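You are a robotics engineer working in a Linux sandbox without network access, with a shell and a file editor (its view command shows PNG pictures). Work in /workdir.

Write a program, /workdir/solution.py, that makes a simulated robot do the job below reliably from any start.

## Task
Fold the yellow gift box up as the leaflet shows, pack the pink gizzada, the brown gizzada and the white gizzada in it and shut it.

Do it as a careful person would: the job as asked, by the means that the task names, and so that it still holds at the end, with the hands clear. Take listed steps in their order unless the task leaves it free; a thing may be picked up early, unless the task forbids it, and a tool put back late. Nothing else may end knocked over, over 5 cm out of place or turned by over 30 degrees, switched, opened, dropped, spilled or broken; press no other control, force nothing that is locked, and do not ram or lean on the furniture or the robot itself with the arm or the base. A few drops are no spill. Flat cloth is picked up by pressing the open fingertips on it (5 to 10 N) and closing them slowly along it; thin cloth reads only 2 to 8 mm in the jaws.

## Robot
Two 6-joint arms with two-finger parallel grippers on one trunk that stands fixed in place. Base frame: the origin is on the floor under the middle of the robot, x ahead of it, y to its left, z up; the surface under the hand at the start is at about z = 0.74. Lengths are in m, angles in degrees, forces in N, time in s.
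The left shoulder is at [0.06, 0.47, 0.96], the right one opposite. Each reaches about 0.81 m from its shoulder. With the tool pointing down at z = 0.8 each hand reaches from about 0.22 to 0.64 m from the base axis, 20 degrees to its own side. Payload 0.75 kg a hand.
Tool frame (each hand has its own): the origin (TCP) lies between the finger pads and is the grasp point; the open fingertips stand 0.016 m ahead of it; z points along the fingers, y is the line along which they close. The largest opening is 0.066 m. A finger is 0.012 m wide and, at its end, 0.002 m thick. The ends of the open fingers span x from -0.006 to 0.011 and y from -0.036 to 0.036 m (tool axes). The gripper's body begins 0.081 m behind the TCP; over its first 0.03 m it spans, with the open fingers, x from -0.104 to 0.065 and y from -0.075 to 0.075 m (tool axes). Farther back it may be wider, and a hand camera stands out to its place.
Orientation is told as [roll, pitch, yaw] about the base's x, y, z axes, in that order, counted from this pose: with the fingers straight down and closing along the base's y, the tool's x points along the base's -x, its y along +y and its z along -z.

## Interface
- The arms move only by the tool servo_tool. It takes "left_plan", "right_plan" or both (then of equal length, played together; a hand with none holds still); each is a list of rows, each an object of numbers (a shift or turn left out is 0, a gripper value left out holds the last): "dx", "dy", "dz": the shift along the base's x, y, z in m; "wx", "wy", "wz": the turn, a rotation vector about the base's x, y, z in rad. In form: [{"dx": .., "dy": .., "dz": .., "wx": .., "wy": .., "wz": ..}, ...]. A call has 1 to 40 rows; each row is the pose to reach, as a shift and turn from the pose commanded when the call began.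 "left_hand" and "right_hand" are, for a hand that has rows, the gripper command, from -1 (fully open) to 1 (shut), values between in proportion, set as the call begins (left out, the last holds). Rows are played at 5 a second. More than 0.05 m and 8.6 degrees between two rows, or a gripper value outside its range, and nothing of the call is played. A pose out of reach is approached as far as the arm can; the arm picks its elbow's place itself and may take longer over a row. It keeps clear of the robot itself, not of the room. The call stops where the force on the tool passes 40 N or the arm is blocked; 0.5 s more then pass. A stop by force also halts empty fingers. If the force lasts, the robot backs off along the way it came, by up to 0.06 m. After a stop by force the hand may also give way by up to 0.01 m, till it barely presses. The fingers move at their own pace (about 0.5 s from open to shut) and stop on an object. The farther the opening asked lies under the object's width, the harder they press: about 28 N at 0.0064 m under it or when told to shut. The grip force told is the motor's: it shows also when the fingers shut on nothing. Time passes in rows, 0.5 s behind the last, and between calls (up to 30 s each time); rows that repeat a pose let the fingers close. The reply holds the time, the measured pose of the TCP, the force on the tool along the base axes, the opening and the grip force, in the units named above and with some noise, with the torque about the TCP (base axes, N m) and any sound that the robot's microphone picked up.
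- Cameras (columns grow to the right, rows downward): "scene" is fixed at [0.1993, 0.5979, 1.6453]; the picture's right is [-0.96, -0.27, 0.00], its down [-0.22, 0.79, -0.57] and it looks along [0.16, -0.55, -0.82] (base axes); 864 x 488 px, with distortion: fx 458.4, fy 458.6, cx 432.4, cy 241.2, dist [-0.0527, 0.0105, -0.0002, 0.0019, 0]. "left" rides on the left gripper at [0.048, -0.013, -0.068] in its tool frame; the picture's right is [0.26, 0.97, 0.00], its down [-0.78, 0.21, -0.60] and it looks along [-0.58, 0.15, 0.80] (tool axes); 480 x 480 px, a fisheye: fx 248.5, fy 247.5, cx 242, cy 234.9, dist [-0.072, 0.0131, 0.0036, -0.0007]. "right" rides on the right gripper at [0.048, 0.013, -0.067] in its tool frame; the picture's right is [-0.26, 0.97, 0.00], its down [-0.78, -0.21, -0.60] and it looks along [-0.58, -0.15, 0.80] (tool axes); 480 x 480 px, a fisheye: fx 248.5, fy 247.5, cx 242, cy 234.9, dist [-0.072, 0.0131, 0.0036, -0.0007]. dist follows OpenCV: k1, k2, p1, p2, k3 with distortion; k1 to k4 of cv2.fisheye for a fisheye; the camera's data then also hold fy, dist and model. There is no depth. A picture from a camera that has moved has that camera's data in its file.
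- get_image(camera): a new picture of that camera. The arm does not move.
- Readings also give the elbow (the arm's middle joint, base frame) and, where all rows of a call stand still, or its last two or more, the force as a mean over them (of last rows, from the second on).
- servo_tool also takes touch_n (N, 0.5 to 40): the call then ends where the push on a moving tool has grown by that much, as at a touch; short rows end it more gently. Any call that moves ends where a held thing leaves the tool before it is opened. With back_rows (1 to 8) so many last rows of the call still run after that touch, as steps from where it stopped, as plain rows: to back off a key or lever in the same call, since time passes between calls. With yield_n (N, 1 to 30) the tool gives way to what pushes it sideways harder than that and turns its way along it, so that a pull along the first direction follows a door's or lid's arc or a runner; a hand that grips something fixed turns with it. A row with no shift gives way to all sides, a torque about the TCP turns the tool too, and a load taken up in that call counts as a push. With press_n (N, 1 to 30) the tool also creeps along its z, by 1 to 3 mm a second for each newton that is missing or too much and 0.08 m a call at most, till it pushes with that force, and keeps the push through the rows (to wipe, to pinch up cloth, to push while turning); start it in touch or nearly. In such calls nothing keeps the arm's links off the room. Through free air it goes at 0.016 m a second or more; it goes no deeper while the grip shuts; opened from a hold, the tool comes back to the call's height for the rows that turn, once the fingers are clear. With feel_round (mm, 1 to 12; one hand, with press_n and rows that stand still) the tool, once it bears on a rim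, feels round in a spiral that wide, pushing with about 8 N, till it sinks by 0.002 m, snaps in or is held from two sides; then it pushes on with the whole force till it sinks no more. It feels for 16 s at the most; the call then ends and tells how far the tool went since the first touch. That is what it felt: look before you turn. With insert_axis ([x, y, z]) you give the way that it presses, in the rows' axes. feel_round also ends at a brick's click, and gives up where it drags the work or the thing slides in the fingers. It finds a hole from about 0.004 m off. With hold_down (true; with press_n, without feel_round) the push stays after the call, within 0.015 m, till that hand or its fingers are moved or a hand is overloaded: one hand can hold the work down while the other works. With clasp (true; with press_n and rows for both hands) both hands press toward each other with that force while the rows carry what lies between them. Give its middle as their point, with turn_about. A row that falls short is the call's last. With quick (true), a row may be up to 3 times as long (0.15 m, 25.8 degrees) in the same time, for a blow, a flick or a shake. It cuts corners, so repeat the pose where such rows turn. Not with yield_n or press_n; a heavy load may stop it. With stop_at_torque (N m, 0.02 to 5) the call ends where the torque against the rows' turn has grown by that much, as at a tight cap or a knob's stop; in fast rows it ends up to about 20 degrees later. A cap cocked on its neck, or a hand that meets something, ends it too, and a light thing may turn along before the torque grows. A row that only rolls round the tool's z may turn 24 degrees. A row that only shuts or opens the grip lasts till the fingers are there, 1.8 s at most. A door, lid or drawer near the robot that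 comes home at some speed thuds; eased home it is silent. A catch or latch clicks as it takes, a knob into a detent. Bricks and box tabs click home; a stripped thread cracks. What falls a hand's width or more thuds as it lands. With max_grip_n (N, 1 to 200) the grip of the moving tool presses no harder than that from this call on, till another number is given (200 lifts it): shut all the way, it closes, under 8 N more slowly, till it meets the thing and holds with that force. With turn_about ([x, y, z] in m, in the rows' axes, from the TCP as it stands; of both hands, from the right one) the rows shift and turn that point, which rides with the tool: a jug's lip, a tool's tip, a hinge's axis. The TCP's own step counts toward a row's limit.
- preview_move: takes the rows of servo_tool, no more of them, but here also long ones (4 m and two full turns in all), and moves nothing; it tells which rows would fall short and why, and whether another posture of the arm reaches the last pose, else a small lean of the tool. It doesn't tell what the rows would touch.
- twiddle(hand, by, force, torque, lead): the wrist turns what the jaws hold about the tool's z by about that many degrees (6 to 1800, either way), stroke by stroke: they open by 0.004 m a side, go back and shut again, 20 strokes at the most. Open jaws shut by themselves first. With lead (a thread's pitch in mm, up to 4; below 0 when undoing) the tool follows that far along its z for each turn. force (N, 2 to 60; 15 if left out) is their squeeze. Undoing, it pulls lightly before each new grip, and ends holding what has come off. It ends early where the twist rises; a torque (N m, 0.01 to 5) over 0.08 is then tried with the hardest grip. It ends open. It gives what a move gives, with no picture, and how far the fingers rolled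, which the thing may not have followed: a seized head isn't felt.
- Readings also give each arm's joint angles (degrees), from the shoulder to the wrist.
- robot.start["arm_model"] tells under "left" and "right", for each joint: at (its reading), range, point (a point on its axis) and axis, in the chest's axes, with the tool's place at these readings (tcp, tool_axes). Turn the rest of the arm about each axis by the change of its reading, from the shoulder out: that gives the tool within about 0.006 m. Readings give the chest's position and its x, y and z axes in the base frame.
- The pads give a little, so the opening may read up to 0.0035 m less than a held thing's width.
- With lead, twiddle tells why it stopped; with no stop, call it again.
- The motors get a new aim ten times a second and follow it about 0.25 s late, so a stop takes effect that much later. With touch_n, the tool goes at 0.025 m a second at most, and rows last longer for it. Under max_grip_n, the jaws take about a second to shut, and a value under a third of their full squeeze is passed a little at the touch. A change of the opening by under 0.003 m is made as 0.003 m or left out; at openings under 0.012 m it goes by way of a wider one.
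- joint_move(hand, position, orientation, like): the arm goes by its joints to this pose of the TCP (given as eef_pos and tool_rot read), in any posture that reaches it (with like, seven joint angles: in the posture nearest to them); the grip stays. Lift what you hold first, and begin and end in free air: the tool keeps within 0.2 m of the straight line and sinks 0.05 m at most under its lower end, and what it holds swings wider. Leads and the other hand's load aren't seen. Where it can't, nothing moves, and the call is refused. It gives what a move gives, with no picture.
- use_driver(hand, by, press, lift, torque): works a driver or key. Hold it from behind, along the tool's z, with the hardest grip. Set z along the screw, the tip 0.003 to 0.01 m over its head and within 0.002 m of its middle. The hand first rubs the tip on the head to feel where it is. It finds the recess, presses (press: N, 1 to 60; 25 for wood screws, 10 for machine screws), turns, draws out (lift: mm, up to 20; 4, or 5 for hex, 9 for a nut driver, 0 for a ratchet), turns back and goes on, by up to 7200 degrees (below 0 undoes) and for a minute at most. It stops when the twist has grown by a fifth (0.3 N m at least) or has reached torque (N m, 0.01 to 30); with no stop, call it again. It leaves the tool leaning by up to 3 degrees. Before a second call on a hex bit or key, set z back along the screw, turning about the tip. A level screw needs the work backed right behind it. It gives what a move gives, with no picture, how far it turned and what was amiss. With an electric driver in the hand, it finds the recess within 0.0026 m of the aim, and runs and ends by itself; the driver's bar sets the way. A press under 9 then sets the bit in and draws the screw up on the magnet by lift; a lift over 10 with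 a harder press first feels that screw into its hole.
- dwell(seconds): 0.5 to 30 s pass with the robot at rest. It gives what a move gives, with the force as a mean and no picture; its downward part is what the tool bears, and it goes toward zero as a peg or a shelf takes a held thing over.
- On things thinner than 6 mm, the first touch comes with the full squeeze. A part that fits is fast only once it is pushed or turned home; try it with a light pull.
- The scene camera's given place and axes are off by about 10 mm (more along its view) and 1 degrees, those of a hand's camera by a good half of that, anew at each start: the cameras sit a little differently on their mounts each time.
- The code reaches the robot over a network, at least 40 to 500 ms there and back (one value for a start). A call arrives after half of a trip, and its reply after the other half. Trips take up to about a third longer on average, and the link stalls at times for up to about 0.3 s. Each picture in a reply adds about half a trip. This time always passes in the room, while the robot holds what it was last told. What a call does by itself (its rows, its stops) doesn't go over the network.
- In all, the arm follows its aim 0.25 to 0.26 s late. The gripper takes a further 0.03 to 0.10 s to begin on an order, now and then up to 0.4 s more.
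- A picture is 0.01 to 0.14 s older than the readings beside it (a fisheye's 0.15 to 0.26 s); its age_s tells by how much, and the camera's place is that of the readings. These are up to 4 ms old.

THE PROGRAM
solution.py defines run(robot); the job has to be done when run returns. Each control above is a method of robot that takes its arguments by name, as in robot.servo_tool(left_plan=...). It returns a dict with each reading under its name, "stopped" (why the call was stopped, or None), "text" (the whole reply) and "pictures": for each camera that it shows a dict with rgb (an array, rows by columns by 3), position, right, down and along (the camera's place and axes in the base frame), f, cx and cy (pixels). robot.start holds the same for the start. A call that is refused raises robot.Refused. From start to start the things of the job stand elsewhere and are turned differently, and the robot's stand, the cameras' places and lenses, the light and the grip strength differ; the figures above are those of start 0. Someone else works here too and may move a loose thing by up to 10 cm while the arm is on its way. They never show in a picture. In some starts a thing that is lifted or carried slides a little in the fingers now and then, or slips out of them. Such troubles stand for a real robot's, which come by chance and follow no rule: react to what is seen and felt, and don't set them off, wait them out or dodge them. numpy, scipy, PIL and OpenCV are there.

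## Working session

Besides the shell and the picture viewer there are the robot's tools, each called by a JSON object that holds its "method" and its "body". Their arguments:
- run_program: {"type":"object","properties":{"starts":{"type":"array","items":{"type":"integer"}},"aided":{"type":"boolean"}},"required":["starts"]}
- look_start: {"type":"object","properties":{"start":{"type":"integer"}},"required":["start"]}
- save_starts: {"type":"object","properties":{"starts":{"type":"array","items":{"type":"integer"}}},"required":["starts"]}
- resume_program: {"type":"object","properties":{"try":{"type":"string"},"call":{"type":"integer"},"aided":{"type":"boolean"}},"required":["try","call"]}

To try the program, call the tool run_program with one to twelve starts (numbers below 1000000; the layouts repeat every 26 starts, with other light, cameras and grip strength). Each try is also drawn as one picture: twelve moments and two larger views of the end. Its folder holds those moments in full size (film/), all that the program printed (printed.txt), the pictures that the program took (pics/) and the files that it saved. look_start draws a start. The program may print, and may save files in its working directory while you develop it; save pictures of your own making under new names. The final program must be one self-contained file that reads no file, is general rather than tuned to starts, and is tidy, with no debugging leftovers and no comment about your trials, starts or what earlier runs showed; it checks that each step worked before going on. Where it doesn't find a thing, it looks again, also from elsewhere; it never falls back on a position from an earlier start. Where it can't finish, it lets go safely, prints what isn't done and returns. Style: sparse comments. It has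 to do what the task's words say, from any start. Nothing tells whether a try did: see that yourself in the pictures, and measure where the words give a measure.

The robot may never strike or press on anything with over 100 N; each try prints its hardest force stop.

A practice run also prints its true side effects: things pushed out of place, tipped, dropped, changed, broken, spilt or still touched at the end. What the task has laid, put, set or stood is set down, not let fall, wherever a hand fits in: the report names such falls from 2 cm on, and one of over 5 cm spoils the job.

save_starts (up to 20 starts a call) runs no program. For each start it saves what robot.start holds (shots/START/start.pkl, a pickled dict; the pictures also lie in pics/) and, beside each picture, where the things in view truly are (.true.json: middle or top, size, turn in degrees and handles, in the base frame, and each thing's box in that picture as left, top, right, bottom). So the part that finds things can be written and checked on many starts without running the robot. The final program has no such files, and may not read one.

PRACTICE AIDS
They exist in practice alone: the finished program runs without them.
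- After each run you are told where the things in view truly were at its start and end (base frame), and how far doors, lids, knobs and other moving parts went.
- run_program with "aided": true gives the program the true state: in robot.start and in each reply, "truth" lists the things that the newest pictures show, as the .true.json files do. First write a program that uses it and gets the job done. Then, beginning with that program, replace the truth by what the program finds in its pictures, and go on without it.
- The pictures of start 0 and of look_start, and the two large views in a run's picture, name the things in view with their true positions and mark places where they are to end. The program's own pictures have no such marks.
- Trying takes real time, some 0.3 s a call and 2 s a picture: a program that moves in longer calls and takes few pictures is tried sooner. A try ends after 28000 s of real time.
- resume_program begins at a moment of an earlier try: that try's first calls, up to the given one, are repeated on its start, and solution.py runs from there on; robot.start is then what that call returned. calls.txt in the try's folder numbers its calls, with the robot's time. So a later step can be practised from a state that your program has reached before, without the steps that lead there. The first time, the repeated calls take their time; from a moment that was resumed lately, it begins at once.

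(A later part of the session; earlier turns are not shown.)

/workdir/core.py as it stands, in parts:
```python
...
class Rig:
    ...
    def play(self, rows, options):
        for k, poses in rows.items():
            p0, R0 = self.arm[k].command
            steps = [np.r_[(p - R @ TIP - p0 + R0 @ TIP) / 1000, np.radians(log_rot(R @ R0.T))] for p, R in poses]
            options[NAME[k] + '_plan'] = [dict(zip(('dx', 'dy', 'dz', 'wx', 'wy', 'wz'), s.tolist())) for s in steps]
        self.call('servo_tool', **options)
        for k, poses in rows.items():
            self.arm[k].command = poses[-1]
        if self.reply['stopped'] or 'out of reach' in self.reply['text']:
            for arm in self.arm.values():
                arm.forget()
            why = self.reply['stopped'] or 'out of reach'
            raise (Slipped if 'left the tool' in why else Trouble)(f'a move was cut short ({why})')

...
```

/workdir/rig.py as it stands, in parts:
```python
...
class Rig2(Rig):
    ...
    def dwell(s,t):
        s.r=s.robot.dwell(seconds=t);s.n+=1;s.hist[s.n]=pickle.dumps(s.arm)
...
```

View /workdir/runs/083_start47/film.png

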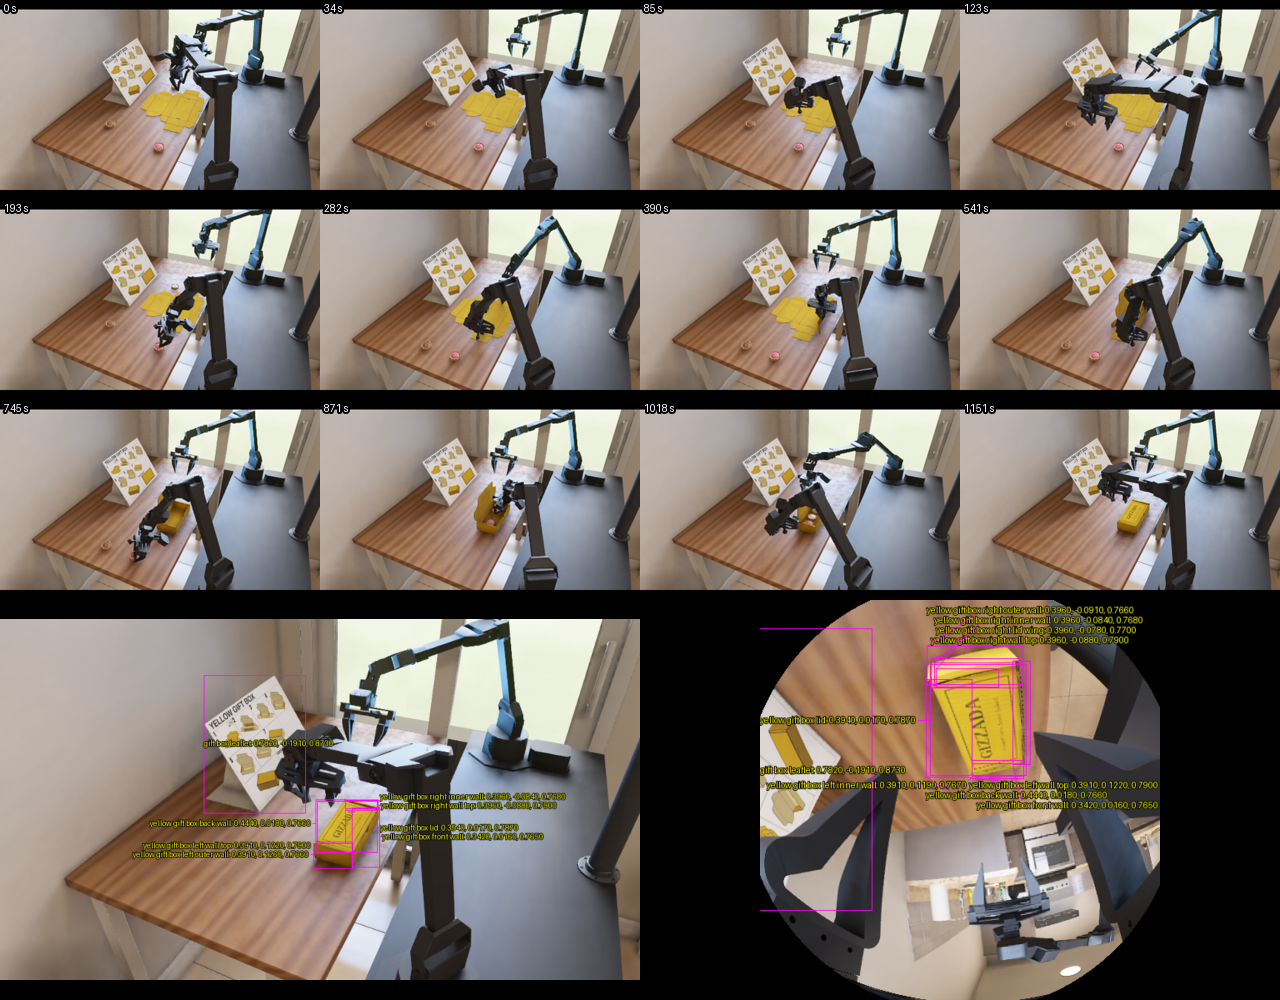

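```bash
cd /workdir && grep -n get_image runs/083_start47/calls.txt | awk '{print $1,$2}' | tr '\n' ' ' | tail -c 1500; echo; ls runs/083_start47/pics | grep png | tail -62 | tr '\n' ' '; cat mont.py; cat dev.py
```

```text
5:5 7.2 6:6 7.8 10:10 14.6 13:13 18.3 16:16 22.4 19:19 26.4 22:22 29.9 25:25 33.7 28:28 40.6 31:31 45.1 34:34 49.0 37:37 52.8 41:41 66.3 45:45 79.8 48:48 86.1 51:51 89.8 56:56 98.8 59:59 102.4 62:62 106.7 65:65 110.7 68:68 114.1 71:71 117.8 74:74 124.4 77:77 128.3 80:80 132.3 83:83 136.1 87:87 150.1 91:91 163.8 94:94 169.9 97:97 173.5 101:101 182.4 102:102 182.8 105:105 187.9 106:106 188.4 109:109 194.6 119:119 212.4 120:120 212.9 123:123 222.2 134:134 248.6 135:135 249.1 138:138 254.6 148:148 272.9 149:149 273.4 156:156 287.4 157:157 287.8 169:169 308.2 170:170 308.6 191:191 345.0 192:192 345.5 205:205 378.3 206:206 378.9 213:213 390.6 242:242 468.3 243:243 468.8 250:250 479.3 267:267 516.3 278:278 534.7 295:295 574.5 307:307 599.1 331:331 639.2 343:343 658.6 355:355 682.7 378:378 721.3 382:382 726.4 390:390 738.0 391:391 738.5 394:394 743.2 407:407 768.4 408:408 768.9 411:411 774.4 421:421 793.4 422:422 793.9 425:425 799.3 426:426 799.7 429:429 805.0 430:430 805.5 433:433 809.3 434:434 809.8 437:437 815.3 447:447 833.9 448:448 834.4 451:451 839.9 452:452 840.4 455:455 845.5 456:456 845.9 459:459 849.8 460:460 850.3 463:463 855.9 476:476 883.5 477:477 884.0 489:489 908.5 490:490 908.9 502:502 933.3 503:503 933.7 506:506 938.6 519:519 964.0 520:520 964.5 541:541 1006.2 542:542 1006.7 561:561 1043.6 562:562 1044.1 581:581 1080.6 582:582 1081.0 592:592 1108.5 593:593 1108.9 616:616 1150.7 617:617 1151.2 
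200_left.png 201_right.png 224_left.png 225_right.png 240_left.png 241_right.png 249_right.png 281_left.png 282_right.png 289_right.png 308_right.png 319_left.png 338_left.png 350_left.png 376_left.png 388_right.png 401_right.png 425_right.png 429_right.png 437_left.png 438_right.png 441_left.png 455_left.png 456_right.png 459_left.png 470_left.png 471_right.png 474_left.png 475_right.png 478_left.png 479_right.png 482_left.png 483_right.png 486_left.png 497_left.png 498_right.png 501_left.png 502_right.png 505_left.png 506_right.png 509_left.png 510_right.png 513_left.png 527_left.png 528_right.png 540_left.png 541_right.png 554_left.png 555_right.png 558_right.png 571_left.png 572_right.png 594_left.png 595_right.png 615_left.png 616_right.png 636_left.png 637_right.png 647_left.png 648_right.png 672_left.png 673_right.png import cv2,numpy as np,glob,sys
# mont.py run pattern[,pattern] [cols] [width] [crop x0,y0,x1,y1]
d=glob.glob(f'runs/{sys.argv[1]}*')[0]
f=[]
for p in sys.argv[2].split(','): f+=sorted(glob.glob(f'{d}/pics/*{p}*.png')) if not p.startswith('f') else sorted(glob.glob(f'{d}/film/{p[1:]}*.png'))
cols=int(sys.argv[3]) if len(sys.argv)>3 else 3
W=int(sys.argv[4]) if len(sys.argv)>4 else 500
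ims=[]
for x in f:
    i=cv2.imread(x)
    if len(sys.argv)>5 and i.shape[1]>480:
        a=list(map(int,sys.argv[5].split(',')));i=i[a[1]:a[3],a[0]:a[2]]
    i=cv2.resize(i,(W,int(W*i.shape[0]/i.shape[1])),interpolation=cv2.INTER_CUBIC if W>i.shape[1] else cv2.INTER_AREA)
    cv2.putText(i,x.split('/')[-1][:-4],(5,18),0,.55,(0,255,0),2);ims.append(i)
rows=[]
for k in range(0,len(ims),cols):
    r=ims[k:k+cols];h=max(i.shape[0] for i in r);o=np.zeros((h,W*cols,3),np.uint8)
    for j,i in enumerate(r): o[:i.shape[0],j*W:(j+1)*W]=i
    rows.append(o)
cv2.imwrite('m.png',np.vstack(rows))
import pickle,traceback,sys
from main import *
from scipy.optimize import least_squares
np.set_printoptions(precision=1,suppress=True,linewidth=200)
SHORT={'front wall':'F','back wall':'B','lid':'L','tuck flap':'T'}
for s in ('left','right'):
    for a,b in (('front ear','fe'),('back ear','be'),('outer wall','o'),('wall top','t'),('inner wall','i'),('lid wing','w')): SHORT[s+' '+a]=s[0]+b
class Spy:
    forces=False
    def __init__(s,robot,n=0): s.r=robot;s.n=n;s.start=robot.start;s.truth=robot.start.get('truth');s.Refused=robot.Refused;s.pics=[]
    def __getattr__(s,name):
        def f(**kw):
            r=getattr(s.r,name)(**kw);s.n+=1;s.truth=r.get('truth',s.truth)
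            extra=[l for l in r['text'].split('\n') if not l.startswith(('t:','left_','right_','chest','left joints','right joints','stop'))]
            if Spy.forces and name!='get_image': print('  F',s.n,r['left_force'],r['right_force'],r['left_ft_torque'],r['right_ft_torque'],r['left_width'],r['right_width'])
            if name!='get_image' and (extra or r['stopped']): print('  !!',r['stopped'],str(extra)[:300])
            return r
        return f
REF={'F':((0,-75.5),(0,-51.6)),'B':((0,75.6),(0,51.6)),'L':((0,149.5),(0,99.6)),'T':((0,219.9),(0,199.1))}
for s_,k_ in (('l',-1),('r',1)):
    for n_,c_,p_ in (('fe',(127,-74.1),(105,-76.2)),('be',(127,74.1),(105,76.2)),('w',(114,150.6),(97,148)),('o',(132.5,0),(108.2,0)),('t',(159.8,0),(156.3,0)),('i',(186.3,0),(163.2,0))):
        REF[s_+n_]=((k_*c_[0],c_[1]),(k_*p_[0],p_[1]))
def true_state(t):
    t=t['things'] if isinstance(t,dict) else t
    T={x['name']:x for x in t};b=T['yellow gift box']
    S={SHORT[n[16:]]:x for n,x in T.items() if 'now' in x};A={n:x['now'] for n,x in S.items()}
    miss=set()
    for n in S:
        while (n:=PANELS[n][0])!='floor':
            if n not in A: miss.add(n)
    miss=sorted(miss)
    def f(x):
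        F=folded({**dict.fromkeys(HINGES,0),**A,**dict(zip(miss,x[6:]))});R=about(2,x[2])@exp_rot([x[4],x[5],0]);o=vec(x[0],x[1],740+x[3])
        r=[R@(0,0,1.5)+o-1000*vec(*b['centre']),[x[2]-b['yaw']],.3*x[4:6]/(1+10*b['tilt'])*5,x[6:]*.001]
        for n,v in S.items():
            for key,p in zip(('centre','pivot'),REF[n]): r.append(R@(F[n][0]@vec(*p,1.5)+F[n][1])+o-1000*vec(*v[key]))
        return np.concatenate(r)
    x=least_squares(f,np.r_[1000*vec(*b['centre'][:2]),b['yaw'],0,0,0,np.full(len(miss),45.)]).x
    A.update(zip(miss,x[6:]))
    return x[:3],A,b['tilt'],{n.split()[0]:vec(*x['centre'])*1000 for n,x in T.items() if n.endswith('gizzada')}
def fmt(A): return ' '.join(f'{n}={A[n]:.0f}' for n in sorted(A) if abs(A[n])>.5 or abs(OLD.get(n,0))>1)
CAL22={LEFT:np.r_[.42,.72,-.65,-1.31,3.47,-1.52,11.36,1.67,2.73+1,np.zeros(6)],RIGHT:np.r_[-1.79,.03,0,5.33,-2.35,.62,-8.16,-4.31,.7+1,np.zeros(6)]}
SEEN={};OLD={}
class Dev(Job):
    verbose=True;last=''
    def note(s,tag=''):
        o=f'{s.robot.n} {tag}'
        if s.verbose:
          for k,a in s.arm.items():
            sig=(tuple(a.goal),round(a.width/3))
            if SEEN.get(k)==sig: continue
            SEEN[k]=sig
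            p=s.box.local(a.pose().p);e=p-s.box.local(a.target().p)
            o+=f' | {NAME[k][0]} {p.round().astype(int)} e{e.round().astype(int)} w{a.width:.0f} g{s.reply[NAME[k]+"_finger_force"]:.0f}'
        if s.robot.truth:
            x,A,tilt,G=true_state(s.robot.truth)
            for n,g in G.items():
                if norm(g-OLD.get(n,g+9))>.7: o+=f' | {n} {s.box.local(g)}'
                OLD[n]=g
            d=s.box.local(np.r_[x[:2],TABLE])[:2]
            o+=f' | box d{d} {wrap(x[2]-s.box.yaw):.1f} {"tilt %s "%tilt if tilt else ""}{fmt({n:v for n,v in A.items() if abs(v-OLD.get(n,0))>1.2 or not tag})}';OLD.update({n:v for n,v in A.items() if abs(v-OLD.get(n,0))>1.2})
        print(o,flush=True)
    def play(s,rows,options):
        import geo
        c={}
        if s.verbose:
          n=max(map(len,rows.values()));W=s._ways[:] if 0 else None
          for i in sorted(set(list(range(0,n,1 if s.free else 2))+[n-1])):
            h={}
            for k,a in s.arm.items():
                w=a.width if NAME[k]+'_hand' not in options else 33*(1-options[NAME[k]+'_hand'])
                h[k]=(s._aimed[k][min(i,len(s._aimed[k])-1)] if k in rows and s._aimed[k] else a.target(),w)
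            for key,v in geo.clear(s.box,h,leaf=s.leaflet[:,0].min()+20-s.box.place[0]).items(): c[key]=min(v,c.get(key,1e9))
          c={k:v for k,v in c.items() if s.free and v<4 and not k.endswith('floor') or not ('.f' in k.split('/')[0] and '.' not in k.split('/')[1] and k.split('/')[1] not in('table','leaflet'))}
          t=geo.worst(c,s.margin)
          if t and t!=Dev.last: print('   ~',s.robot.n+1,t)
          Dev.last=t
        for k in rows: del s._aimed[k][:len(rows[k])]
        s.send(rows,options)
    def send(s,rows,options): Job.play(s,rows,options)
    margin=8;free=False
    def travel(s,*a,**kw):
        s.free=True
        try: super().travel(*a,**kw)
        finally: del s.free
    def move(s,*a,**kw):
        s._aimed={k:[] for k in NAME}
        for k,arm in s.arm.items(): arm.aim=(lambda k,arm:lambda w:(s._aimed[k].append(w),Arm.aim(arm,w))[1])(k,arm)
        try: super().move(*a,**kw)
        except Slipped: raise
        except Trouble:
            for k,p in a[0].items():
                for w in (p if isinstance(p,list) else [p]): print('    q',NAME[k],s.arm[k].solve(w).round())
            raise
        finally:
            for arm in s.arm.values(): del arm.aim
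    def observe(s,hands,hinges,fast):
        views=super().observe(hands,hinges,fast)
        if s.robot.truth:
            x,A,tilt,G=true_state(s.robot.truth)
            print('   seen',s.box.place,' '.join(f'{n}={s.box.angle[n]:.0f}/{A.get(n,np.nan):.0f}' for n in HINGES if n in hinges or abs(A.get(n,np.nan)-s.box.angle[n])>3))
        return views
    def shot(s,c='scene'): return s.robot.get_image(camera=c)
    def view(s,k):
        v=super().view(k)
        pickle.dump(dict(k=k,n=s.robot.n,picture=v.picture,arms=s.arm,box=s.box,truth=s.robot.truth),open(f'view{s.robot.n:03d}.pkl','wb'))
        return v
class Truthy(Dev):
    def track(s,*a,**kw):
        x,A,_,G=true_state(s.robot.truth);s.box.place=x;s.box.angle.update(A);s.cakes=G
def drive(robot,stages,resume=None,cls=Truthy):
    if robot is None: return dry(stages,resume)
    spy=Spy(robot,resume[1] if resume else 0);job=cls.__new__(cls) if resume else cls(spy);job.robot=spy;hist={}
    try:
        if resume:
            hist=pickle.load(open(f'/workdir/runs/{resume[0]}/hist.pkl','rb'));hist={n:v for n,v in hist.items() if n<=resume[1]}
            job.__dict__.update(pickle.loads(hist[resume[1]]))
        else:
            pass
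            if cls is Truthy:
                for k in NAME: job.arm[k].errors=CAL22[k]
                job.track()
        for st in stages:
            eval(st,dict(globals(),j=job)) if isinstance(st,str) else st(job)
            hist[spy.n]=pickle.dumps({k:v for k,v in job.__dict__.items() if k!='robot'})
            print('== done',st if isinstance(st,str) else st.__name__,'call',spy.n,'t',job.reply['t'])
    except Exception:
        print(traceback.format_exc()[-700:])
        try: job.note('exc')
        except Exception: pass
    finally: pickle.dump(hist,open('hist.pkl','wb'));print('\n'*3+' '*3000)
def tips(j,k):
    a=j.arm[k];p,R=a.pose()[:2]
    return [min((j.box.local(p+R@vec(x,s*k*a.width/2,0)) for x in(-6,6)),key=lambda v:v[2]) for s in(-1,1)]
class FakeRobot:
    n=0;truth=None
class Dry(Dev):
    def view(s,k): pass
    def observe(s,hands,hinges,fast): s.travel({k: Frame(*s.box.place[:2],-90).way(k,LOOKOUTS[0][0],0,0,LOOKOUTS[0][1]) for k in hands},0,opening=66)
    def spy_cake(s,k,name,spot,r): return spot
    def track(s,*a,**kw): pass
    def note(s,tag=''): pass
    def wait(s,t): pass
    def feel(s,*a): pass
    def count_cakes(s,v): s.packed={n:x for n,x in zip(CAKES,(-59,59,0)) if n not in s.cakes}
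    def seat_side(s,k): s.clicked=True;super().seat_side(k)
    def shot(s,c=0): pass
    def send(s,rows,options):
        s.robot.n+=1
        for k in rows:
            a=s.arm[k];a.q=a.goal;a.command=rows[k][-1]
            if NAME[k]+'_hand' in options: a.width=33*(1-options[NAME[k]+'_hand'])+10*(options.get('max_grip_n')==3.5)
def dry(stages,resume):
    if resume:
        job=Dry.__new__(Dry);job.robot=FakeRobot();job.robot.n=resume[1]
        job.__dict__.update(pickle.loads(pickle.load(open(f'/workdir/runs/{resume[0]}/hist.pkl','rb'))[resume[1]]))
    else:
        r=FakeRobot();r.start=pickle.load(open('/workdir/shots/22/start.pkl','rb'));job=Dry(r)
    for st in stages:
        eval(st,dict(globals(),j=job)) if isinstance(st,str) else st(job)
        print('== dry',st if isinstance(st,str) else st.__name__,job.robot.n)
    return job
def need(ok): assert ok

def whole(robot,resume=None,pre=(),stop=None):
    spy=Spy(robot,resume[1] if resume else 0);job=Dev.__new__(Dev) if resume else Dev(spy);job.robot=spy;hist={}
    def save(tag):
        hist[spy.n]=pickle.dumps({k:v for k,v in job.__dict__.items() if k not in('robot','attempt')})
        print('==',tag,'call',spy.n,'t',job.reply['t'],flush=True)
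    def attempt(*a):
        save(job.task)
        if stop and stop in job.task: raise SystemExit
        Job.attempt(job,*a)
    try:
        if resume:
            hist=pickle.load(open(f'/workdir/runs/{resume[0]}/hist.pkl','rb'));hist={n:v for n,v in hist.items() if n<=resume[1]}
            job.__dict__.update(pickle.loads(hist[resume[1]]))
            job.__dict__.setdefault('clicked',False);job.__dict__.setdefault('bare_spots',[]);job.__dict__.setdefault('creased',{n for n in HINGES if n[-1] in 'ew' and job.box.angle[n]>80})
        else: job.prepare();job.note()
        for st in pre: eval(st,dict(globals(),j=job))
        job.attempt=attempt
        job.work();save('SUCCESS');job.note()
    except SystemExit: pass
    except Exception:
        print('== FAILED',traceback.format_exc()[-500:])
        try: job.note('exc')
        except Exception: pass
    finally: pickle.dump(hist,open('hist.pkl','wb'));print('\n'*3+' '*3000)
```

```bash
cd /workdir && cat sight.py
```

```text
from blank import *

# ---------------------------------------------------------------- pictures


def along_outline(corners, step):
    """Points along a closed outline, with the direction in which it runs there."""
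    points, directions = [], []
    for a, b in zip(corners, np.roll(corners, -1, 0)):
        n = max(round(norm(b - a) / step), 1)
        points += [a + (b - a) * (i + .5) / n for i in range(n)]
        directions += [(b - a) / norm(b - a)] * n
    return np.array(points), np.array(directions)


OUTLINES = [along_outline(np.array([(x, y, CARD / 2) for x, y in panel[4]]), 4) for panel in PANELS.values()]
RIM, RIM_DIRECTION = map(np.concatenate, zip(*OUTLINES))
RIM_PANEL = np.repeat(range(len(PANELS)), [len(points) for points, _ in OUTLINES])
RIM_SPLITS = np.flatnonzero(np.diff(RIM_PANEL)) + 1
FINGER = vec((-8, -2, 2), (8, -2, 2), (8, 4, 2), (-17, -2, -100), (16, 13, -28), (32, 27, -56), (32, 29, -75), (22, 29, -100))


def gripper_balls(way, width):
    """Centres and radii of balls that cover a gripper."""
    balls = [(0, s * (width / 2 + y), z, r) for s in (-1, 1) for y, z, r in ((3, -10, 10), (8, -30, 17), (13, -55, 27), (15, -80, 27))]
    balls += [(-5, y, -107, 29) for y in (-55, -20, 20, 55)] + [(44, y, -97, 21) for y in (-12, 12)]
    balls += [(-84, 0, -128, 35), (-50, 0, -135, 25), (0, 0, -140, 40), (0, 0, -180, 45), (0, 0, -220, 45)]
    balls = np.array(balls, float)
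    return balls[:, :3] @ way.R.T + way.p, balls[:, 3]


def sample(image, pixels):
    flat = pixels.reshape(-1, pixels.shape[-2], 2).astype(np.float32)
    return cv2.remap(image, flat, None, cv2.INTER_LINEAR).reshape(pixels.shape[:-1] + image.shape[2:])


def shifted(camera, by):
    return camera[0] + by[:3], exp_rot(by[3:]) @ camera[1]


class View:
    """A picture of a hand's camera. Its evidence is 1 on card, -1 on the background and 0 where the robot may hide either."""

    def __init__(self, picture, arms, k):
        self.k, self.q, self.picture = k, arms[k].q, picture
        self.camera = arms[k].camera(self.q, arms[k].errors)
        self.rgb = cv2.GaussianBlur(picture['rgb'].astype(np.float32), (0, 0), .7)
        red, green, blue = np.moveaxis(self.rgb, 2, 0)
        self.yellow = green - (red + 2 * blue) / 3
        pale = (self.yellow > .09 * red) & (green > .9 * red) & (red > 1.2 * blue)
        card = (self.yellow > .17 * red + 1) & (red > 1.4 * blue) & (red > 55) | pale & (self.yellow > .13 * red) & (red < 250)
        self.open = self.unhidden(arms)
        self.evidence = np.where(card, 1, -1. * ((red > 95) & (red > .85 * blue) & ~pale)).astype(np.float32) * self.open

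    def unhidden(self, arms):
        mask = np.zeros(self.yellow.shape, np.uint8)
        cv2.circle(mask, (round(self.picture['cx']), round(self.picture['cy'])), 245, 1, -1)
        cv2.rectangle(mask, (0, 0), (mask.shape[1] - 1, mask.shape[0] - 1), 0, 3)
        p, R = arms[self.k].pose()[:2]
        for side in (-1, 1):
            corners = (FINGER + (0, arms[self.k].width / 2, 0)) * (1, side, 1) @ R.T + p
            points = np.linspace(corners[:, None], corners[None], 5).reshape(-1, 3)
            cv2.fillConvexPoly(mask, cv2.convexHull(self.project(points).astype(np.int32)), 0)
        return mask

    def project(self, points, camera=None):
        p, R = camera or self.camera
        x, y, z = np.moveaxis((points - p) @ R, -1, 0)
        r, lens = np.hypot(x, y) + 1e-9, self.picture
        t = np.minimum(np.arctan2(r, z), 1.5)
        scale = t * np.polyval([*lens['dist'][::-1], 1], t * t) / r
        return np.stack([x * scale * lens['f'] + lens['cx'], y * scale * lens['fy'] + lens['cy']], -1)

    def rim(self, box):
        """The outlines of the panels' faces that are turned to the camera, on the flat blank."""
        eye = box.local(self.camera[0])
        faces = [np.sign((eye - t) @ R[:, 2] - CARD / 2) for R, t in folded(box.angle).values()]
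        return RIM + np.outer(np.array(faces)[RIM_PANEL], (0, 0, CARD / 2))

    def silhouette(self, pixels):
        mask = np.zeros(self.yellow.shape, np.uint8)
        for outline in np.split(np.round(pixels * 8).astype(np.int32), RIM_SPLITS):
            cv2.fillPoly(mask, [outline], 1, shift=3)
        return mask

    def cover(self, box):
        return self.silhouette(self.project(placed(box, RIM, RIM_PANEL)))

    def score(self, box):
        return cv2.sumElems(self.evidence * self.cover(box))[0]

    def edges(self, box, reach, camera=None):
        """Pairs points on the box's silhouette with the edges of card that lie within reach (pixels) of them."""
        rim = self.rim(box)
        pixels = self.project(placed(box, rim, RIM_PANEL), camera)
        run = self.project(placed(box, rim + RIM_DIRECTION, RIM_PANEL), camera) - pixels
        normal = run[:, ::-1] * (1, -1) / (norm(run)[:, None] + 1e-9)
        mask = cv2.morphologyEx(self.silhouette(pixels), cv2.MORPH_CLOSE, np.ones((3, 3))).astype(np.float32)
        sides = sample(mask, pixels[:, None] + normal[:, None] * vec(-4, -2, 2, 4)[:, None])
        outward = sides @ vec(.5, .5, -.5, -.5)
        index = np.flatnonzero((abs(outward) > .85) & (norm(run) > .15))
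        pixels, normal = pixels[index], normal[index] * np.sign(outward[index])[:, None]
        if not len(index):
            return Edges(rim[index], index, pixels, normal)
        steps = np.arange(-reach - 4, reach + 4.1, .5)
        line = pixels[:, None] + normal[:, None] * steps[:, None]
        yellow, evidence = sample(self.yellow, line), sample(self.evidence, line)
        at = np.arange(8, len(steps) - 8)
        drop = lambda i: np.take_along_axis(yellow, i - 2, 1) - np.take_along_axis(yellow, i + 2, 1)
        strength = drop(at[None]) * (evidence[:, at - 4] > .6) * (evidence[:, at + 8] < -.6)
        best = at[strength.argmax(1)][:, None]
        before, peak, after = (drop(best + i)[:, 0] for i in (-1, 0, 1))
        found = (strength.max(1) > 8) & (peak >= np.maximum(before, after))
        offset = steps[best[:, 0]] + .25 * (after - before) / (2 * peak - before - after + 1e-6)
        return Edges(rim[index][found], RIM_PANEL[index][found], (pixels + normal * offset[:, None])[found], normal[found])

    def misfit(self, box, edges, camera=None):
        return ((self.project(placed(box, edges.points, edges.panel), camera) - edges.pixels) * edges.normal).sum(1)


Edges = namedtuple('Edges', 'points panel pixels normal')


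def placed(box, points, panel):
    turns, shifts = map(np.array, zip(*folded(box.angle).values()))
    return box.world(np.einsum('nij,nj->ni', turns[panel], points) + shifts[panel])


def changed(box, place=ZERO, **angles):
    other = Box()
    other.place, other.angle = box.place + place, {**box.angle, **angles}
    return other


def climb(views, box, steps):
    """Shifts and turns the box till it covers the card in the pictures best."""
    best = sum(view.score(box) for view in views)
    moves = np.r_[np.eye(3), -np.eye(3)] * (1, 1, .4)
    for step in steps:
        while True:
            trials = [changed(box, step * move) for move in moves]
            scores = [sum(view.score(trial) for view in views) for trial in trials]
            if max(scores) <= best:
                break
            best, box = max(scores), trials[np.argmax(scores)]
    return best, box


def search(views, box):
    """Finds the box wherever it stands on the table."""
    starts = []
    for x, y, yaw in np.mgrid[300:560:80, -160:161:80, -180:180:30].reshape(3, -1).T:
        trial = changed(box, vec(x, y, yaw) - box.place)
        starts.append((sum(view.score(trial) for view in views), trial))
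    starts.sort(key=lambda start: -start[0])
    return max((climb(views, trial, (24, 12, 6)) for _, trial in starts[:12]), key=lambda found: found[0])[1]


def agreement(views, box):
    """The share of the pixels near the box's outline that are as they should be; the card's cut edges don't count."""
    right = wrong = 0
    for view in views:
        cover = view.cover(box)
        wide, thin = (cv2.morphologyEx(cover, cv2.MORPH_GRADIENT, np.ones((n, n))) for n in (25, 7))
        sign = (view.evidence * (2. * cover - 1))[wide > thin]
        right, wrong = right + (sign > 0).sum(), wrong + (sign < 0).sum()
    return right / (right + wrong + 1)


def robustly(residuals, x, count, scale, trust=.2, rounds=4):
    """Least squares in which the first count residuals may be outliers; gives the solution and its information."""
    for _ in range(rounds):
        r = residuals(x)
        J = np.column_stack([(residuals(x + step) - r) / .01 for step in .01 * np.eye(len(x))])
        weight = np.ones(len(r))
        weight[:count] = trust / scale ** 2 / (1 + (r[:count] / scale) ** 2)
        information = J.T * weight @ J
        x = x - np.linalg.solve(information, J.T @ (weight * r))
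    return x, information


def locate(views, box, hinges, fast=()):
    """Fits the box to the pictures; the given hinges may be anywhere, the fast ones stay, the rest are near their last angles."""
    expected, box = box.angle, climb(views, box, (8, 4, 2))[1]
    for _ in range(2 * bool(hinges)):
        for name in hinges:
            trials = [changed(box, **{name: a}) for a in (box.angle[name], *range(-60 if name[-1] == 'e' else -8, 150, 4))]
            box = max(trials, key=lambda t: sum(v.score(t) for v in views) - 3 * abs(t.angle[name] - expected[name]))
        box = climb(views, box, (4, 2))[1]
    play = [15 if name in hinges else .1 if name in fast else 2 for name in HINGES]
    spread = np.r_[10, 10, 5, play, np.tile(np.repeat([.8, .15], 3), len(views))]

    def unpack(x):
        cameras = [shifted(view.camera, by) for view, by in zip(views, x[3 + len(HINGES):].reshape(-1, 6))]
        return changed(box, x[:3], **{name: box.angle[name] + by for name, by in zip(HINGES, x[3:])}), cameras

    def residuals(x):
        trial, cameras = unpack(x)
        return np.concatenate([v.misfit(trial, e, c) for v, e, c in zip(views, edges, cameras)] + [x / spread])
    x = np.zeros(len(spread))
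    for reach in (7, 4, 2):
        trial, cameras = unpack(x)
        edges = [view.edges(trial, reach, camera) for view, camera in zip(views, cameras)]
        x = robustly(residuals, x, sum(len(e.panel) for e in edges), max(reach / 4, .6), rounds=2)[0]
    return unpack(x)[0]


def sight(view, box):
    """Where the camera truly was as seen from the flat blank, with the covariance of that; None if it can't be told."""
    box = climb([view], box, (12, 6, 3))[1]
    x = np.zeros(6)
    for reach in (20, 14, 9, 5, 3, 2):
        edges = view.edges(box, reach, shifted(view.camera, x))
        if len(edges.panel) < 60:
            return None
        residuals = lambda x: np.r_[view.misfit(box, edges, shifted(view.camera, x)), x / (20, 20, 20, 5, 5, 5)]
        x, information = robustly(residuals, x, len(edges.panel), max(reach / 4, .6))
    if (abs(residuals(x)[:-6]) < 1).mean() < .75:
        return None
    p, R = shifted(view.camera, x)
    turn = np.kron(np.eye(2), about(2, -box.yaw))
    return Sighting(view.k, view.q, box.local(p), about(2, -box.yaw) @ R, turn @ np.linalg.inv(information) @ turn.T)


Sighting = namedtuple('Sighting', 'k q p R covariance')
ERROR_SPREAD = np.repeat([2.5, 7, 7, .6], [6, 3, 3, 3])
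MODEL_SPREAD = np.repeat([.6, .1], 3)


def fit_arms(arms, sightings, place):
    """Sets the arms' errors from sightings of the blank; gives its place and how ill each sighting fits."""
    whiten = [np.linalg.inv(np.linalg.cholesky(s.covariance + np.diag(MODEL_SPREAD ** 2))) for s in sightings]

    def residuals(x):
        errors, frame, r = dict(zip(NAME, x[:30].reshape(2, 15))), Frame(*x[30:]), []
        for s, W in zip(sightings, whiten):
            p, R = arms[s.k].camera(s.q, errors[s.k])
            r.append(W @ np.r_[frame.local(p) - s.p, log_rot(about(2, -frame.yaw) @ R @ s.R.T)])
        return np.r_[np.ravel(r), x[:30] / np.tile(ERROR_SPREAD, 2), (x[30:] - place) / 200]
    x, count = np.r_[np.zeros(30), place], 6 * len(sightings)
    for scale in (100, 10, 3):
        x = robustly(residuals, x, count, scale, scale ** 2, 2)[0]
    arms[LEFT].errors, arms[RIGHT].errors = x[:30].reshape(2, 15)
    return x[30:], norm(residuals(x)[:count].reshape(-1, 6))


# ---------------------------------------------------------------- the table and what else is on it

CAKES = 'pink', 'brown', 'white'
CAKE_TOP = 15.5


def grid(low, high, step, height):
    x, y = np.mgrid[low[0]:high[0]:step, low[1]:high[1]:step]
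    return np.stack([x, y, np.full(x.shape, TABLE + height)], -1)


def gap(points, others):
    """How far each point is from the nearest of the others, as seen from above."""
    return cKDTree(np.array(others)[:, :2]).query(np.array(points)[..., :2])[0]


def plan_view(view, points, slant):
    """The picture's colours at points of a level plane, and where it shows them no more aslant than slant."""
    pixels, ray = view.project(points), view.camera[0] - points
    return sample(view.rgb, pixels), (sample(255 * view.open, pixels) > 250) & (ray[..., 2] > cos(slant) * norm(ray))


def yellowness(rgb):
    return rgb @ vec(-1 / 3, 1, -2 / 3) / (rgb[..., 0] + 20)


def find_cakes(views, clutter, low, high, step=2., height=0):
    """The gizzadas' middles by colour: each is a filling with a crust all round it that is yellower, or less blue."""
    points = grid(low, high, step, height + CAKE_TOP)
    total, count, colour = np.zeros((*points.shape[:2], 2)), np.full((*points.shape[:2], 1), 1e-3), np.zeros(points.shape)
    disc = cv2.getStructuringElement(cv2.MORPH_ELLIPSE, (int(20 / step) * 2 + 1,) * 2)
    for view in views:
        rgb, seen = plan_view(view, points, 56)
        tint = cv2.GaussianBlur(np.dstack([yellowness(rgb), -np.log(rgb[..., 2] + 20) / 4]), (0, 0), 1.3 / step)
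        at = lambda r, a: cv2.warpAffine(tint, vec((1, 0, r * cos(a) / step), (0, 1, r * sin(a) / step)), seen.shape[::-1])
        rise = np.sort([np.clip(at(21.5, a) - at(14.5, a), -.05, .1) for a in range(0, 360, 24)], axis=0)
        weight = (cv2.erode(seen.astype(np.uint8), disc, borderValue=0) / norm(view.camera[0] - points) ** 2 * 1e5)[..., None]
        total += weight * rise[1:9].mean(0)
        count += weight
        colour += weight * cv2.GaussianBlur(rgb, (0, 0), 6 / step)
    ring, rgb = cv2.GaussianBlur(total / count, (0, 0), 1.5 / step), colour / count
    ring[gap(points, clutter) < 15] = 0
    (red, green, blue), tint = np.moveaxis(rgb, 2, 0), yellowness(rgb)
    scores = {'pink': ring[..., 0] * (tint < -.12) * (green < .83 * red) * (red > 70),
              'white': .6 * ring[..., 1] * (green > .865 * red) * (blue > .6 * red) * (red > 100),
              'brown': ring[..., 0] * (tint > -.12) * (green < .83 * red) * (red > 70)}
    cakes = {}
    for name, score in scores.items():
        for other in cakes.values():
            score[norm(points[..., :2] - other) < 30] = 0
        at = np.unravel_index(score.argmax(), score.shape)
        distance = norm(points - points[at])
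        if score[at] > .02: print('   cake', name, round(score[at], 3), points[at], rgb[at].round(), round(tint[at], 2), 'next', round(score[distance > 30].max(), 3))
        if score[at] > .028:
            peak = np.maximum(score - .7 * score[at], 0) * (distance < 10)
            cakes[name] = np.tensordot(peak, points[..., :2], 2) / peak.sum()
    return cakes


def table_bounds(views):
    """The x of the table's near edge, and the y up to which its wood, or the sheen on that, is seen to either side."""
    points = grid((120, -560), (600, 560), 4., 0)
    votes = np.zeros((3, *points.shape[:2]))
    for view in views:
        rgb, seen = plan_view(view, points, 55)
        red, green, blue = np.moveaxis(rgb, 2, 0)
        card, sheen = yellowness(rgb) > .14, (blue > 120) & (green < .48 * red + .5 * blue)
        wood = (red > 70) & (green < .8 * red) & ~card
        votes += np.array([np.ones_like(seen), wood, wood | sheen | card]) * seen
    wood, top = (cv2.morphologyEx((v > .4 * votes[0]).astype(np.uint8), cv2.MORPH_OPEN, np.ones((7, 7))) for v in votes[1:])
    x, y = points[wood.sum(1) > 25, 0, 0], points[0, top.sum(0) > 25, 1]
    if not len(x) or not len(y):
        raise Trouble('the table is not to be made out')
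    y = max(np.split(y, np.flatnonzero(np.diff(y) > 40) + 1), key=len)
    return x.min(), y.min(), y.max()


def find_leaflet(views, box):
    """Points of the table that the leaflet stands on or hides: yellow drawings off the blank, and the white round them."""
    points = grid((480, -480), (860, 480), 4., 0)
    votes = np.zeros((3, *points.shape[:2]))
    for view in views:
        rgb, seen = plan_view(view, points, 68)
        card = sample(view.evidence, view.project(points)) > .5
        votes += np.array([np.ones_like(seen), card, (rgb[..., 1] > .84 * rgb[..., 0]) & (rgb[..., 0] > 90)]) * seen
    card, white = votes[1:] > votes[0] / 2
    blank = np.zeros(card.shape, np.uint8)
    cells = (placed(box, RIM, RIM_PANEL) - points[0, 0])[:, 1::-1] / 4
    cv2.fillConvexPoly(blank, cv2.convexHull(cells.astype(np.int32)), 1)
    bare = cv2.dilate(blank, np.ones((5, 5))) == 0
    drawings = cv2.morphologyEx((card & bare).astype(np.uint8), cv2.MORPH_OPEN, np.ones((9, 9)))
    near = cv2.distanceTransform(1 - drawings, cv2.DIST_L2, 3) < 20
    sheet = cv2.morphologyEx((near & bare & (white | card)).astype(np.uint8), cv2.MORPH_OPEN, np.ones((5, 5)))
    return points[::2, ::2][sheet[::2, ::2] > 0][:, :2]
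```

```bash
cd /workdir && sed -n 406,452p runs/083_start47/calls.txt | tr '\n' ';' | sed 's/ s / /g; s/servo_tool/sv/g'; python3 mont.py 083_start47 455_left,459_left,470_left,474_left,478_left,482_left,486_left,497_left,501_left 3 480
```

```text
406 768.0 sv;407 768.4 get_image;408 768.9 get_image;409 773.0 sv;410 774.0 sv;411 774.4 get_image;412 776.4 sv;413 778.9 sv;414 781.1 sv;415 782.7 sv;416 784.5 sv;417 785.6 sv;418 788.4 sv;419 792.0 sv;420 793.1 sv;421 793.4 get_image;422 793.9 get_image;423 798.0 sv;424 799.0 sv;425 799.3 get_image;426 799.7 get_image;427 803.5 sv;428 804.6 sv;429 805.0 get_image;430 805.5 get_image;431 808.0 sv;432 809.0 sv;433 809.3 get_image;434 809.8 get_image;435 813.9 sv;436 814.9 sv;437 815.3 get_image;438 817.3 sv;439 819.7 sv;440 821.6 sv;441 823.2 sv;442 825.1 sv;443 826.1 sv;444 828.9 sv;445 832.6 sv;446 833.6 sv;447 833.9 get_image;448 834.4 get_image;449 838.6 sv;450 839.6 sv;451 839.9 get_image;452 840.4 get_image;
```

View /workdir/m.png

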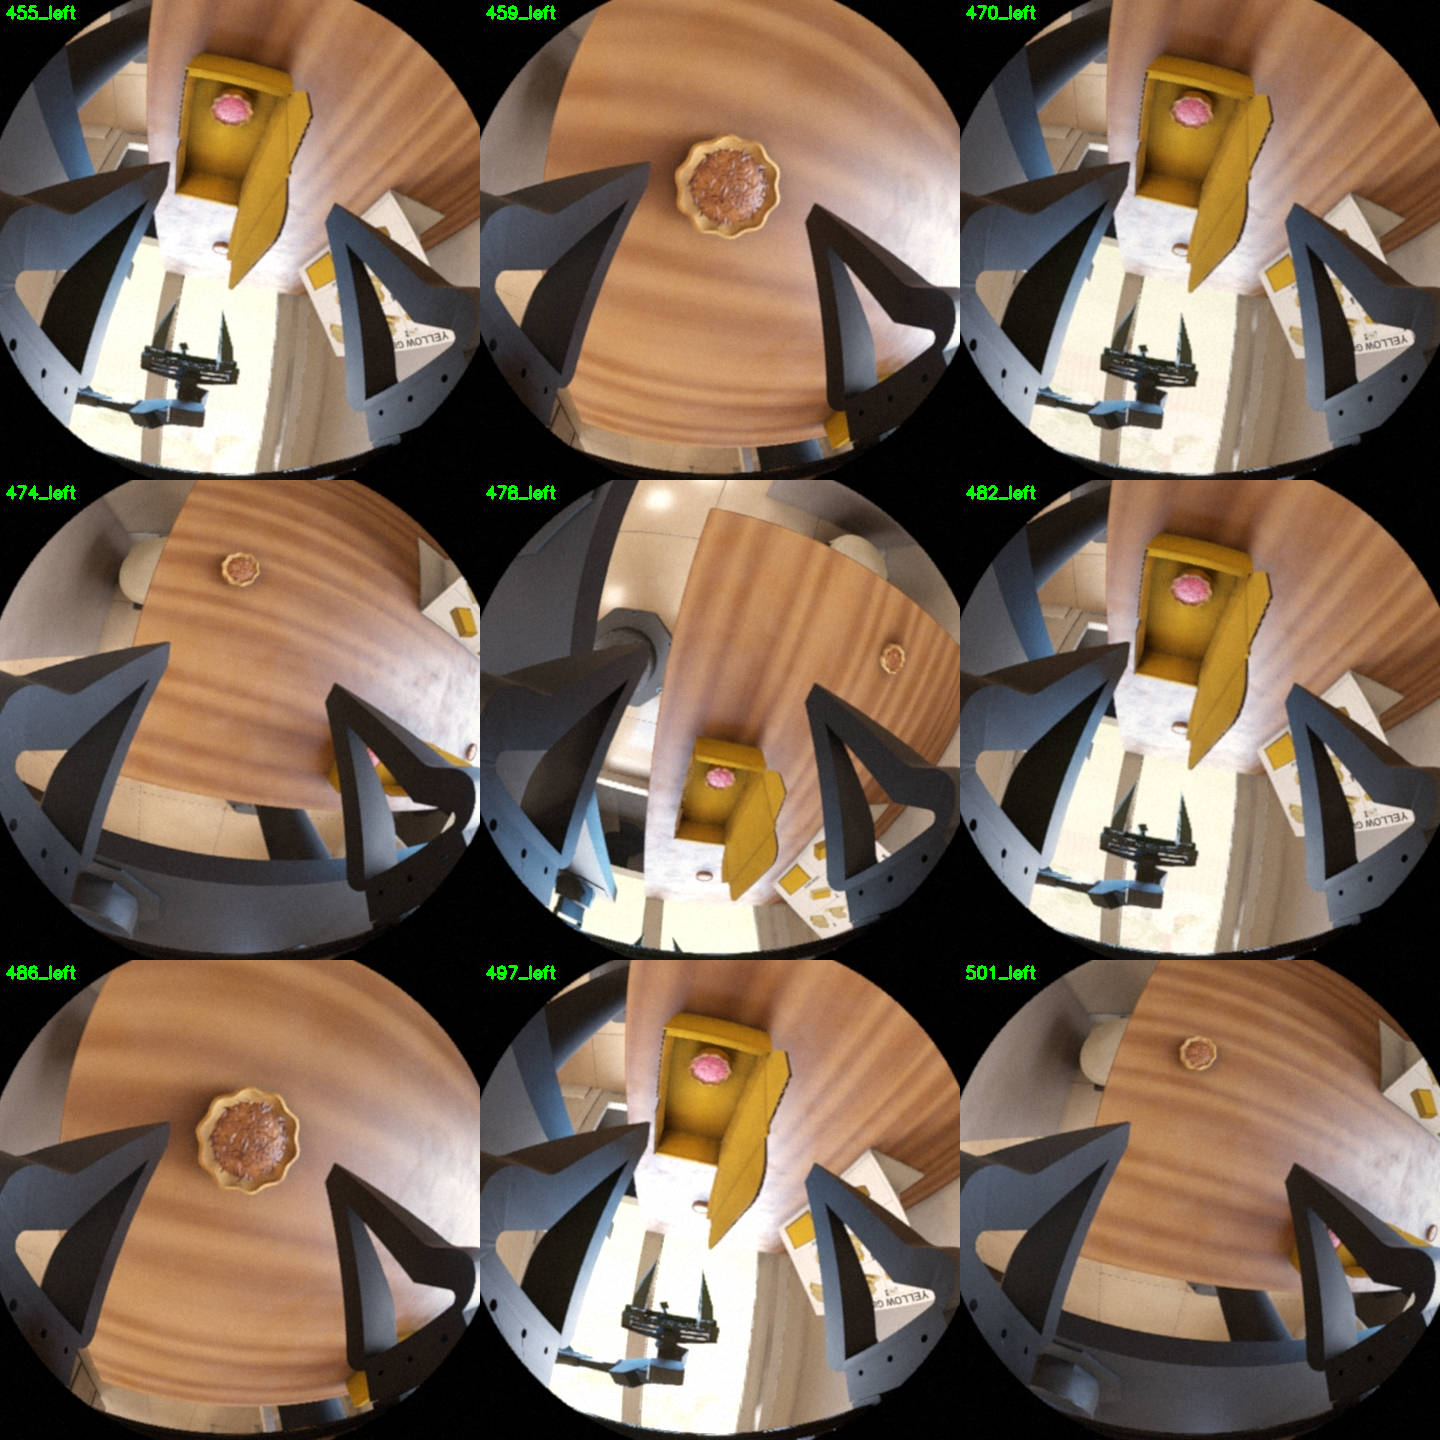

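```bash
cd /workdir && cp solution.py banked.py && cat > solution.py <<'E'
def show(r):
    print({k:r[k] for k in r if k.startswith('left') or k=='t'})
    t=r.get('truth')
    if t:
        t=t['things'] if isinstance(t,dict) else t
        print([x for x in t if 'brown' in x['name']])
def run(robot):
    show(robot.start); print(robot.start['text'][-400:])
    show(robot.get_image(camera='left'))
    show(robot.dwell(seconds=1))
    show(robot.get_image(camera='left'))
E
```

```text
(no output)
```

{"method": "resume_program", "body": {"try": "083_start47", "call": 413, "aided": true}}

```text
start 47: the program ran to its end; ended at 782 s after 3 calls; force stops 1, the hardest at 40 N; side effects: brown gizzada is still touched; picture: runs/084_start47/film.png
truly, at the start (base frame, m): yellow gift box middle [0.378, -0.095, 0.741], turned -87.0 degrees; pink gizzada middle [0.375, 0.251, 0.749], turned 79.0 degrees; yellow gift box inside top [0.382, -0.094, 0.743], turned -87.0 degrees; brown gizzada middle [0.685, 0.206, 0.749], turned 29.0 degrees; white gizzada middle [0.511, -0.288, 0.749], turned 88.0 degrees; yellow gift box front wall middle [0.303, -0.099, 0.741], turned to 0.0 degrees (shut 90.0, open 0.0); yellow gift box right front ear middle [0.311, -0.225, 0.741], turned to -0.0 degrees (shut 90.0, open 0.0); yellow gift box right outer wall middle [0.385, -0.227, 0.741], turned to -0.0 degrees (shut 90.0, open 0.0); yellow gift box right wall top middle [0.387, -0.254, 0.741], turned to 0.0 degrees (shut 90.0, open 0.0); yellow gift box right inner wall middle [0.388, -0.281, 0.741], turned to 0.0 degrees (shut 90.0, open 0.0); yellow gift box left inner wall middle [0.369, 0.091, 0.741], turned to 0.0 degrees (shut 90.0, open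 0.0); yellow gift box back wall middle [0.454, -0.091, 0.741], turned to -0.0 degrees (shut 90.0, open 0.0); yellow gift box right back ear middle [0.459, -0.218, 0.741], turned to 0.0 degrees (shut 90.0, open 0.0); yellow gift box left wall top middle [0.37, 0.065, 0.741], turned to 0.0 degrees (shut 90.0, open 0.0); yellow gift box left outer wall middle [0.372, 0.038, 0.741], turned to -0.0 degrees (shut 90.0, open 0.0); yellow gift box left front ear middle [0.298, 0.028, 0.741], turned to -0.0 degrees (shut 90.0, open 0.0)
truly, at the end (base frame, m): yellow gift box middle [0.391, 0.023, 0.741], turned -90.0 degrees; pink gizzada middle [0.392, 0.069, 0.752], turned 46.0 degrees; yellow gift box inside top [0.395, 0.023, 0.743], turned -90.0 degrees; brown gizzada middle [0.61, 0.346, 0.749], turned 89.0 degrees; white gizzada middle [0.452, -0.344, 0.749], turned 58.0 degrees; yellow gift box right lid wing middle [0.441, -0.092, 0.841], turned to 2.4 degrees (shut 90.0, open 0.0); yellow gift box tuck flap middle [0.442, 0.022, 0.91], turned to 0.0 degrees (shut 90.0, open 0.0); yellow gift box right wall top middle [0.39, -0.083, 0.79], turned to 79.5 degrees (shut 90.0, open 0.0); yellow gift box lid middle [0.442, 0.022, 0.839], turned to 0.1 degrees (shut 90.0, open 0.0); yellow gift box right inner wall middle [0.39, -0.079, 0.768], turned to 99.5 degrees (shut 90.0, open 0.0); yellow gift box right outer wall middle [0.39, -0.086, 0.766], turned to 89.5 degrees (shut 90.0, open 0.0); yellow gift box back wall middle [0.442, 0.022, 0.766], turned to 90.2 degrees (shut 90.0, open 0.0); yellow gift box front wall middle [0.34, 0.023, 0.765], turned to 90.2 degrees (shut 90.0, open 0.0); yellow gift box left lid wing middle [0.443, 0.136, 0.841], turned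 to 0.0 degrees (shut 90.0, open 0.0); yellow gift box left outer wall middle [0.392, 0.131, 0.766], turned to 89.4 degrees (shut 90.0, open 0.0); yellow gift box left wall top middle [0.392, 0.128, 0.79], turned to 82.8 degrees (shut 90.0, open 0.0)
truly, parts that move: yellow gift box front wall turns from 90 (shut) to 0 (open) degrees: 0 at the start, 0 to 157.7 on the way, 90.2 at the end; yellow gift box right front ear turns from 90 (shut) to 0 (open) degrees: -0 at the start, -68.4 to 172 on the way, 89.4 at the end; yellow gift box right outer wall turns from 90 (shut) to 0 (open) degrees: -0 at the start, -2.5 to 90.7 on the way, 89.5 at the end; yellow gift box right wall top turns from 90 (shut) to 0 (open) degrees: 0 at the start, 0 to 99.2 on the way, 79.5 at the end; yellow gift box right inner wall turns from 90 (shut) to 0 (open) degrees: 0 at the start, 0 to 107.6 on the way, 99.5 at the end; yellow gift box left inner wall turns from 90 (shut) to 0 (open) degrees: 0 at the start, 0 to 109.7 on the way, 96.2 at the end; yellow gift box back wall turns from 90 (shut) to 0 (open) degrees: -0 at the start, -0 to 157.7 on the way, 90.2 at the end; yellow gift box right back ear turns from 90 (shut) to 0 (open) degrees: 0 at the start, -63.5 to 172 on the way, 89.4 at the end
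{'t': 778.9, 'left_eef_pos': [0.6027, 0.348, 0.7588], 'left_tool_rot': [-0.6, 19.2, 179.6], 'left_force': [5.4, -1.3, 0.0], 'left_mean force': [7.07, -1.36, -1.85], 'left_ft_torque': [-0.03, 0.09, 0.07], 'left_width': 0.0456, 'left_finger_force': 2.4, 'left_joint angles': [14.5, 45.1, 0.0, 82.3, -9.2, 34.4, -159.0], 'left_elbow': [0.3059, 0.406, 1.13], "left joints allow a turn about the tool's z of": [10.0, -330.0]}
[{'name': 'brown gizzada', 'centre': [0.61, 0.347, 0.749], 'size': [0.052, 0.052, 0.018], 'yaw': 89.0, 'tilt': 0, 'foot_top_z': [0.74, 0.758]}]
4.47, 3.21, -1.47]
right_ft_torque: [-0.06, 0.03, -0.02]
right_width: 0.0659
right_finger_force: 0.1
right_joint angles: [37.7, 17.5, 0.0, 89.1, 22.6, 58.0, -64.1]
right_elbow: [0.176, -0.3799, 1.2281]
left joints allow a turn about the tool's z of: [10.0, -330.0]
chest position: [-0.0, -0.0, 0.96]
chest axes: [[1.0, 0.0, 0.0], [0.0, 1.0, 0.0], [0.0, 0.0, 1.0]]
stops so far: 1, the hardest at 40 N
{}
[{'name': 'brown gizzada', 'centre': [0.61, 0.346, 0.749], 'size': [0.052, 0.052, 0.018], 'yaw': 89.0, 'tilt': 0, 'foot_top_z': [0.74, 0.758]}]
{'t': 781.5, 'left_eef_pos': [0.6026, 0.3477, 0.7593], 'left_tool_rot': [-0.6, 19.3, 179.6], 'left_force': [5.5, -0.4, -0.7], 'left_mean force': [6.37, -1.29, 0.05], 'left_ft_torque': [-0.02, -0.01, -0.08], 'left_width': 0.0398, 'left_finger_force': 3.7, 'left_joint angles': [14.6, 45.0, 0.0, 82.4, -9.2, 34.3, -159.0], 'left_elbow': [0.3059, 0.406, 1.13]}
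[{'name': 'brown gizzada', 'centre': [0.61, 0.346, 0.749], 'size': [0.052, 0.052, 0.018], 'yaw': 89.0, 'tilt': 0, 'foot_top_z': [0.74, 0.758]}]
{}
[{'name': 'brown gizzada', 'centre': [0.61, 0.346, 0.749], 'size': [0.052, 0.052, 0.018], 'yaw': 89.0, 'tilt': 0, 'foot_top_z': [0.74, 0.758]}]
```

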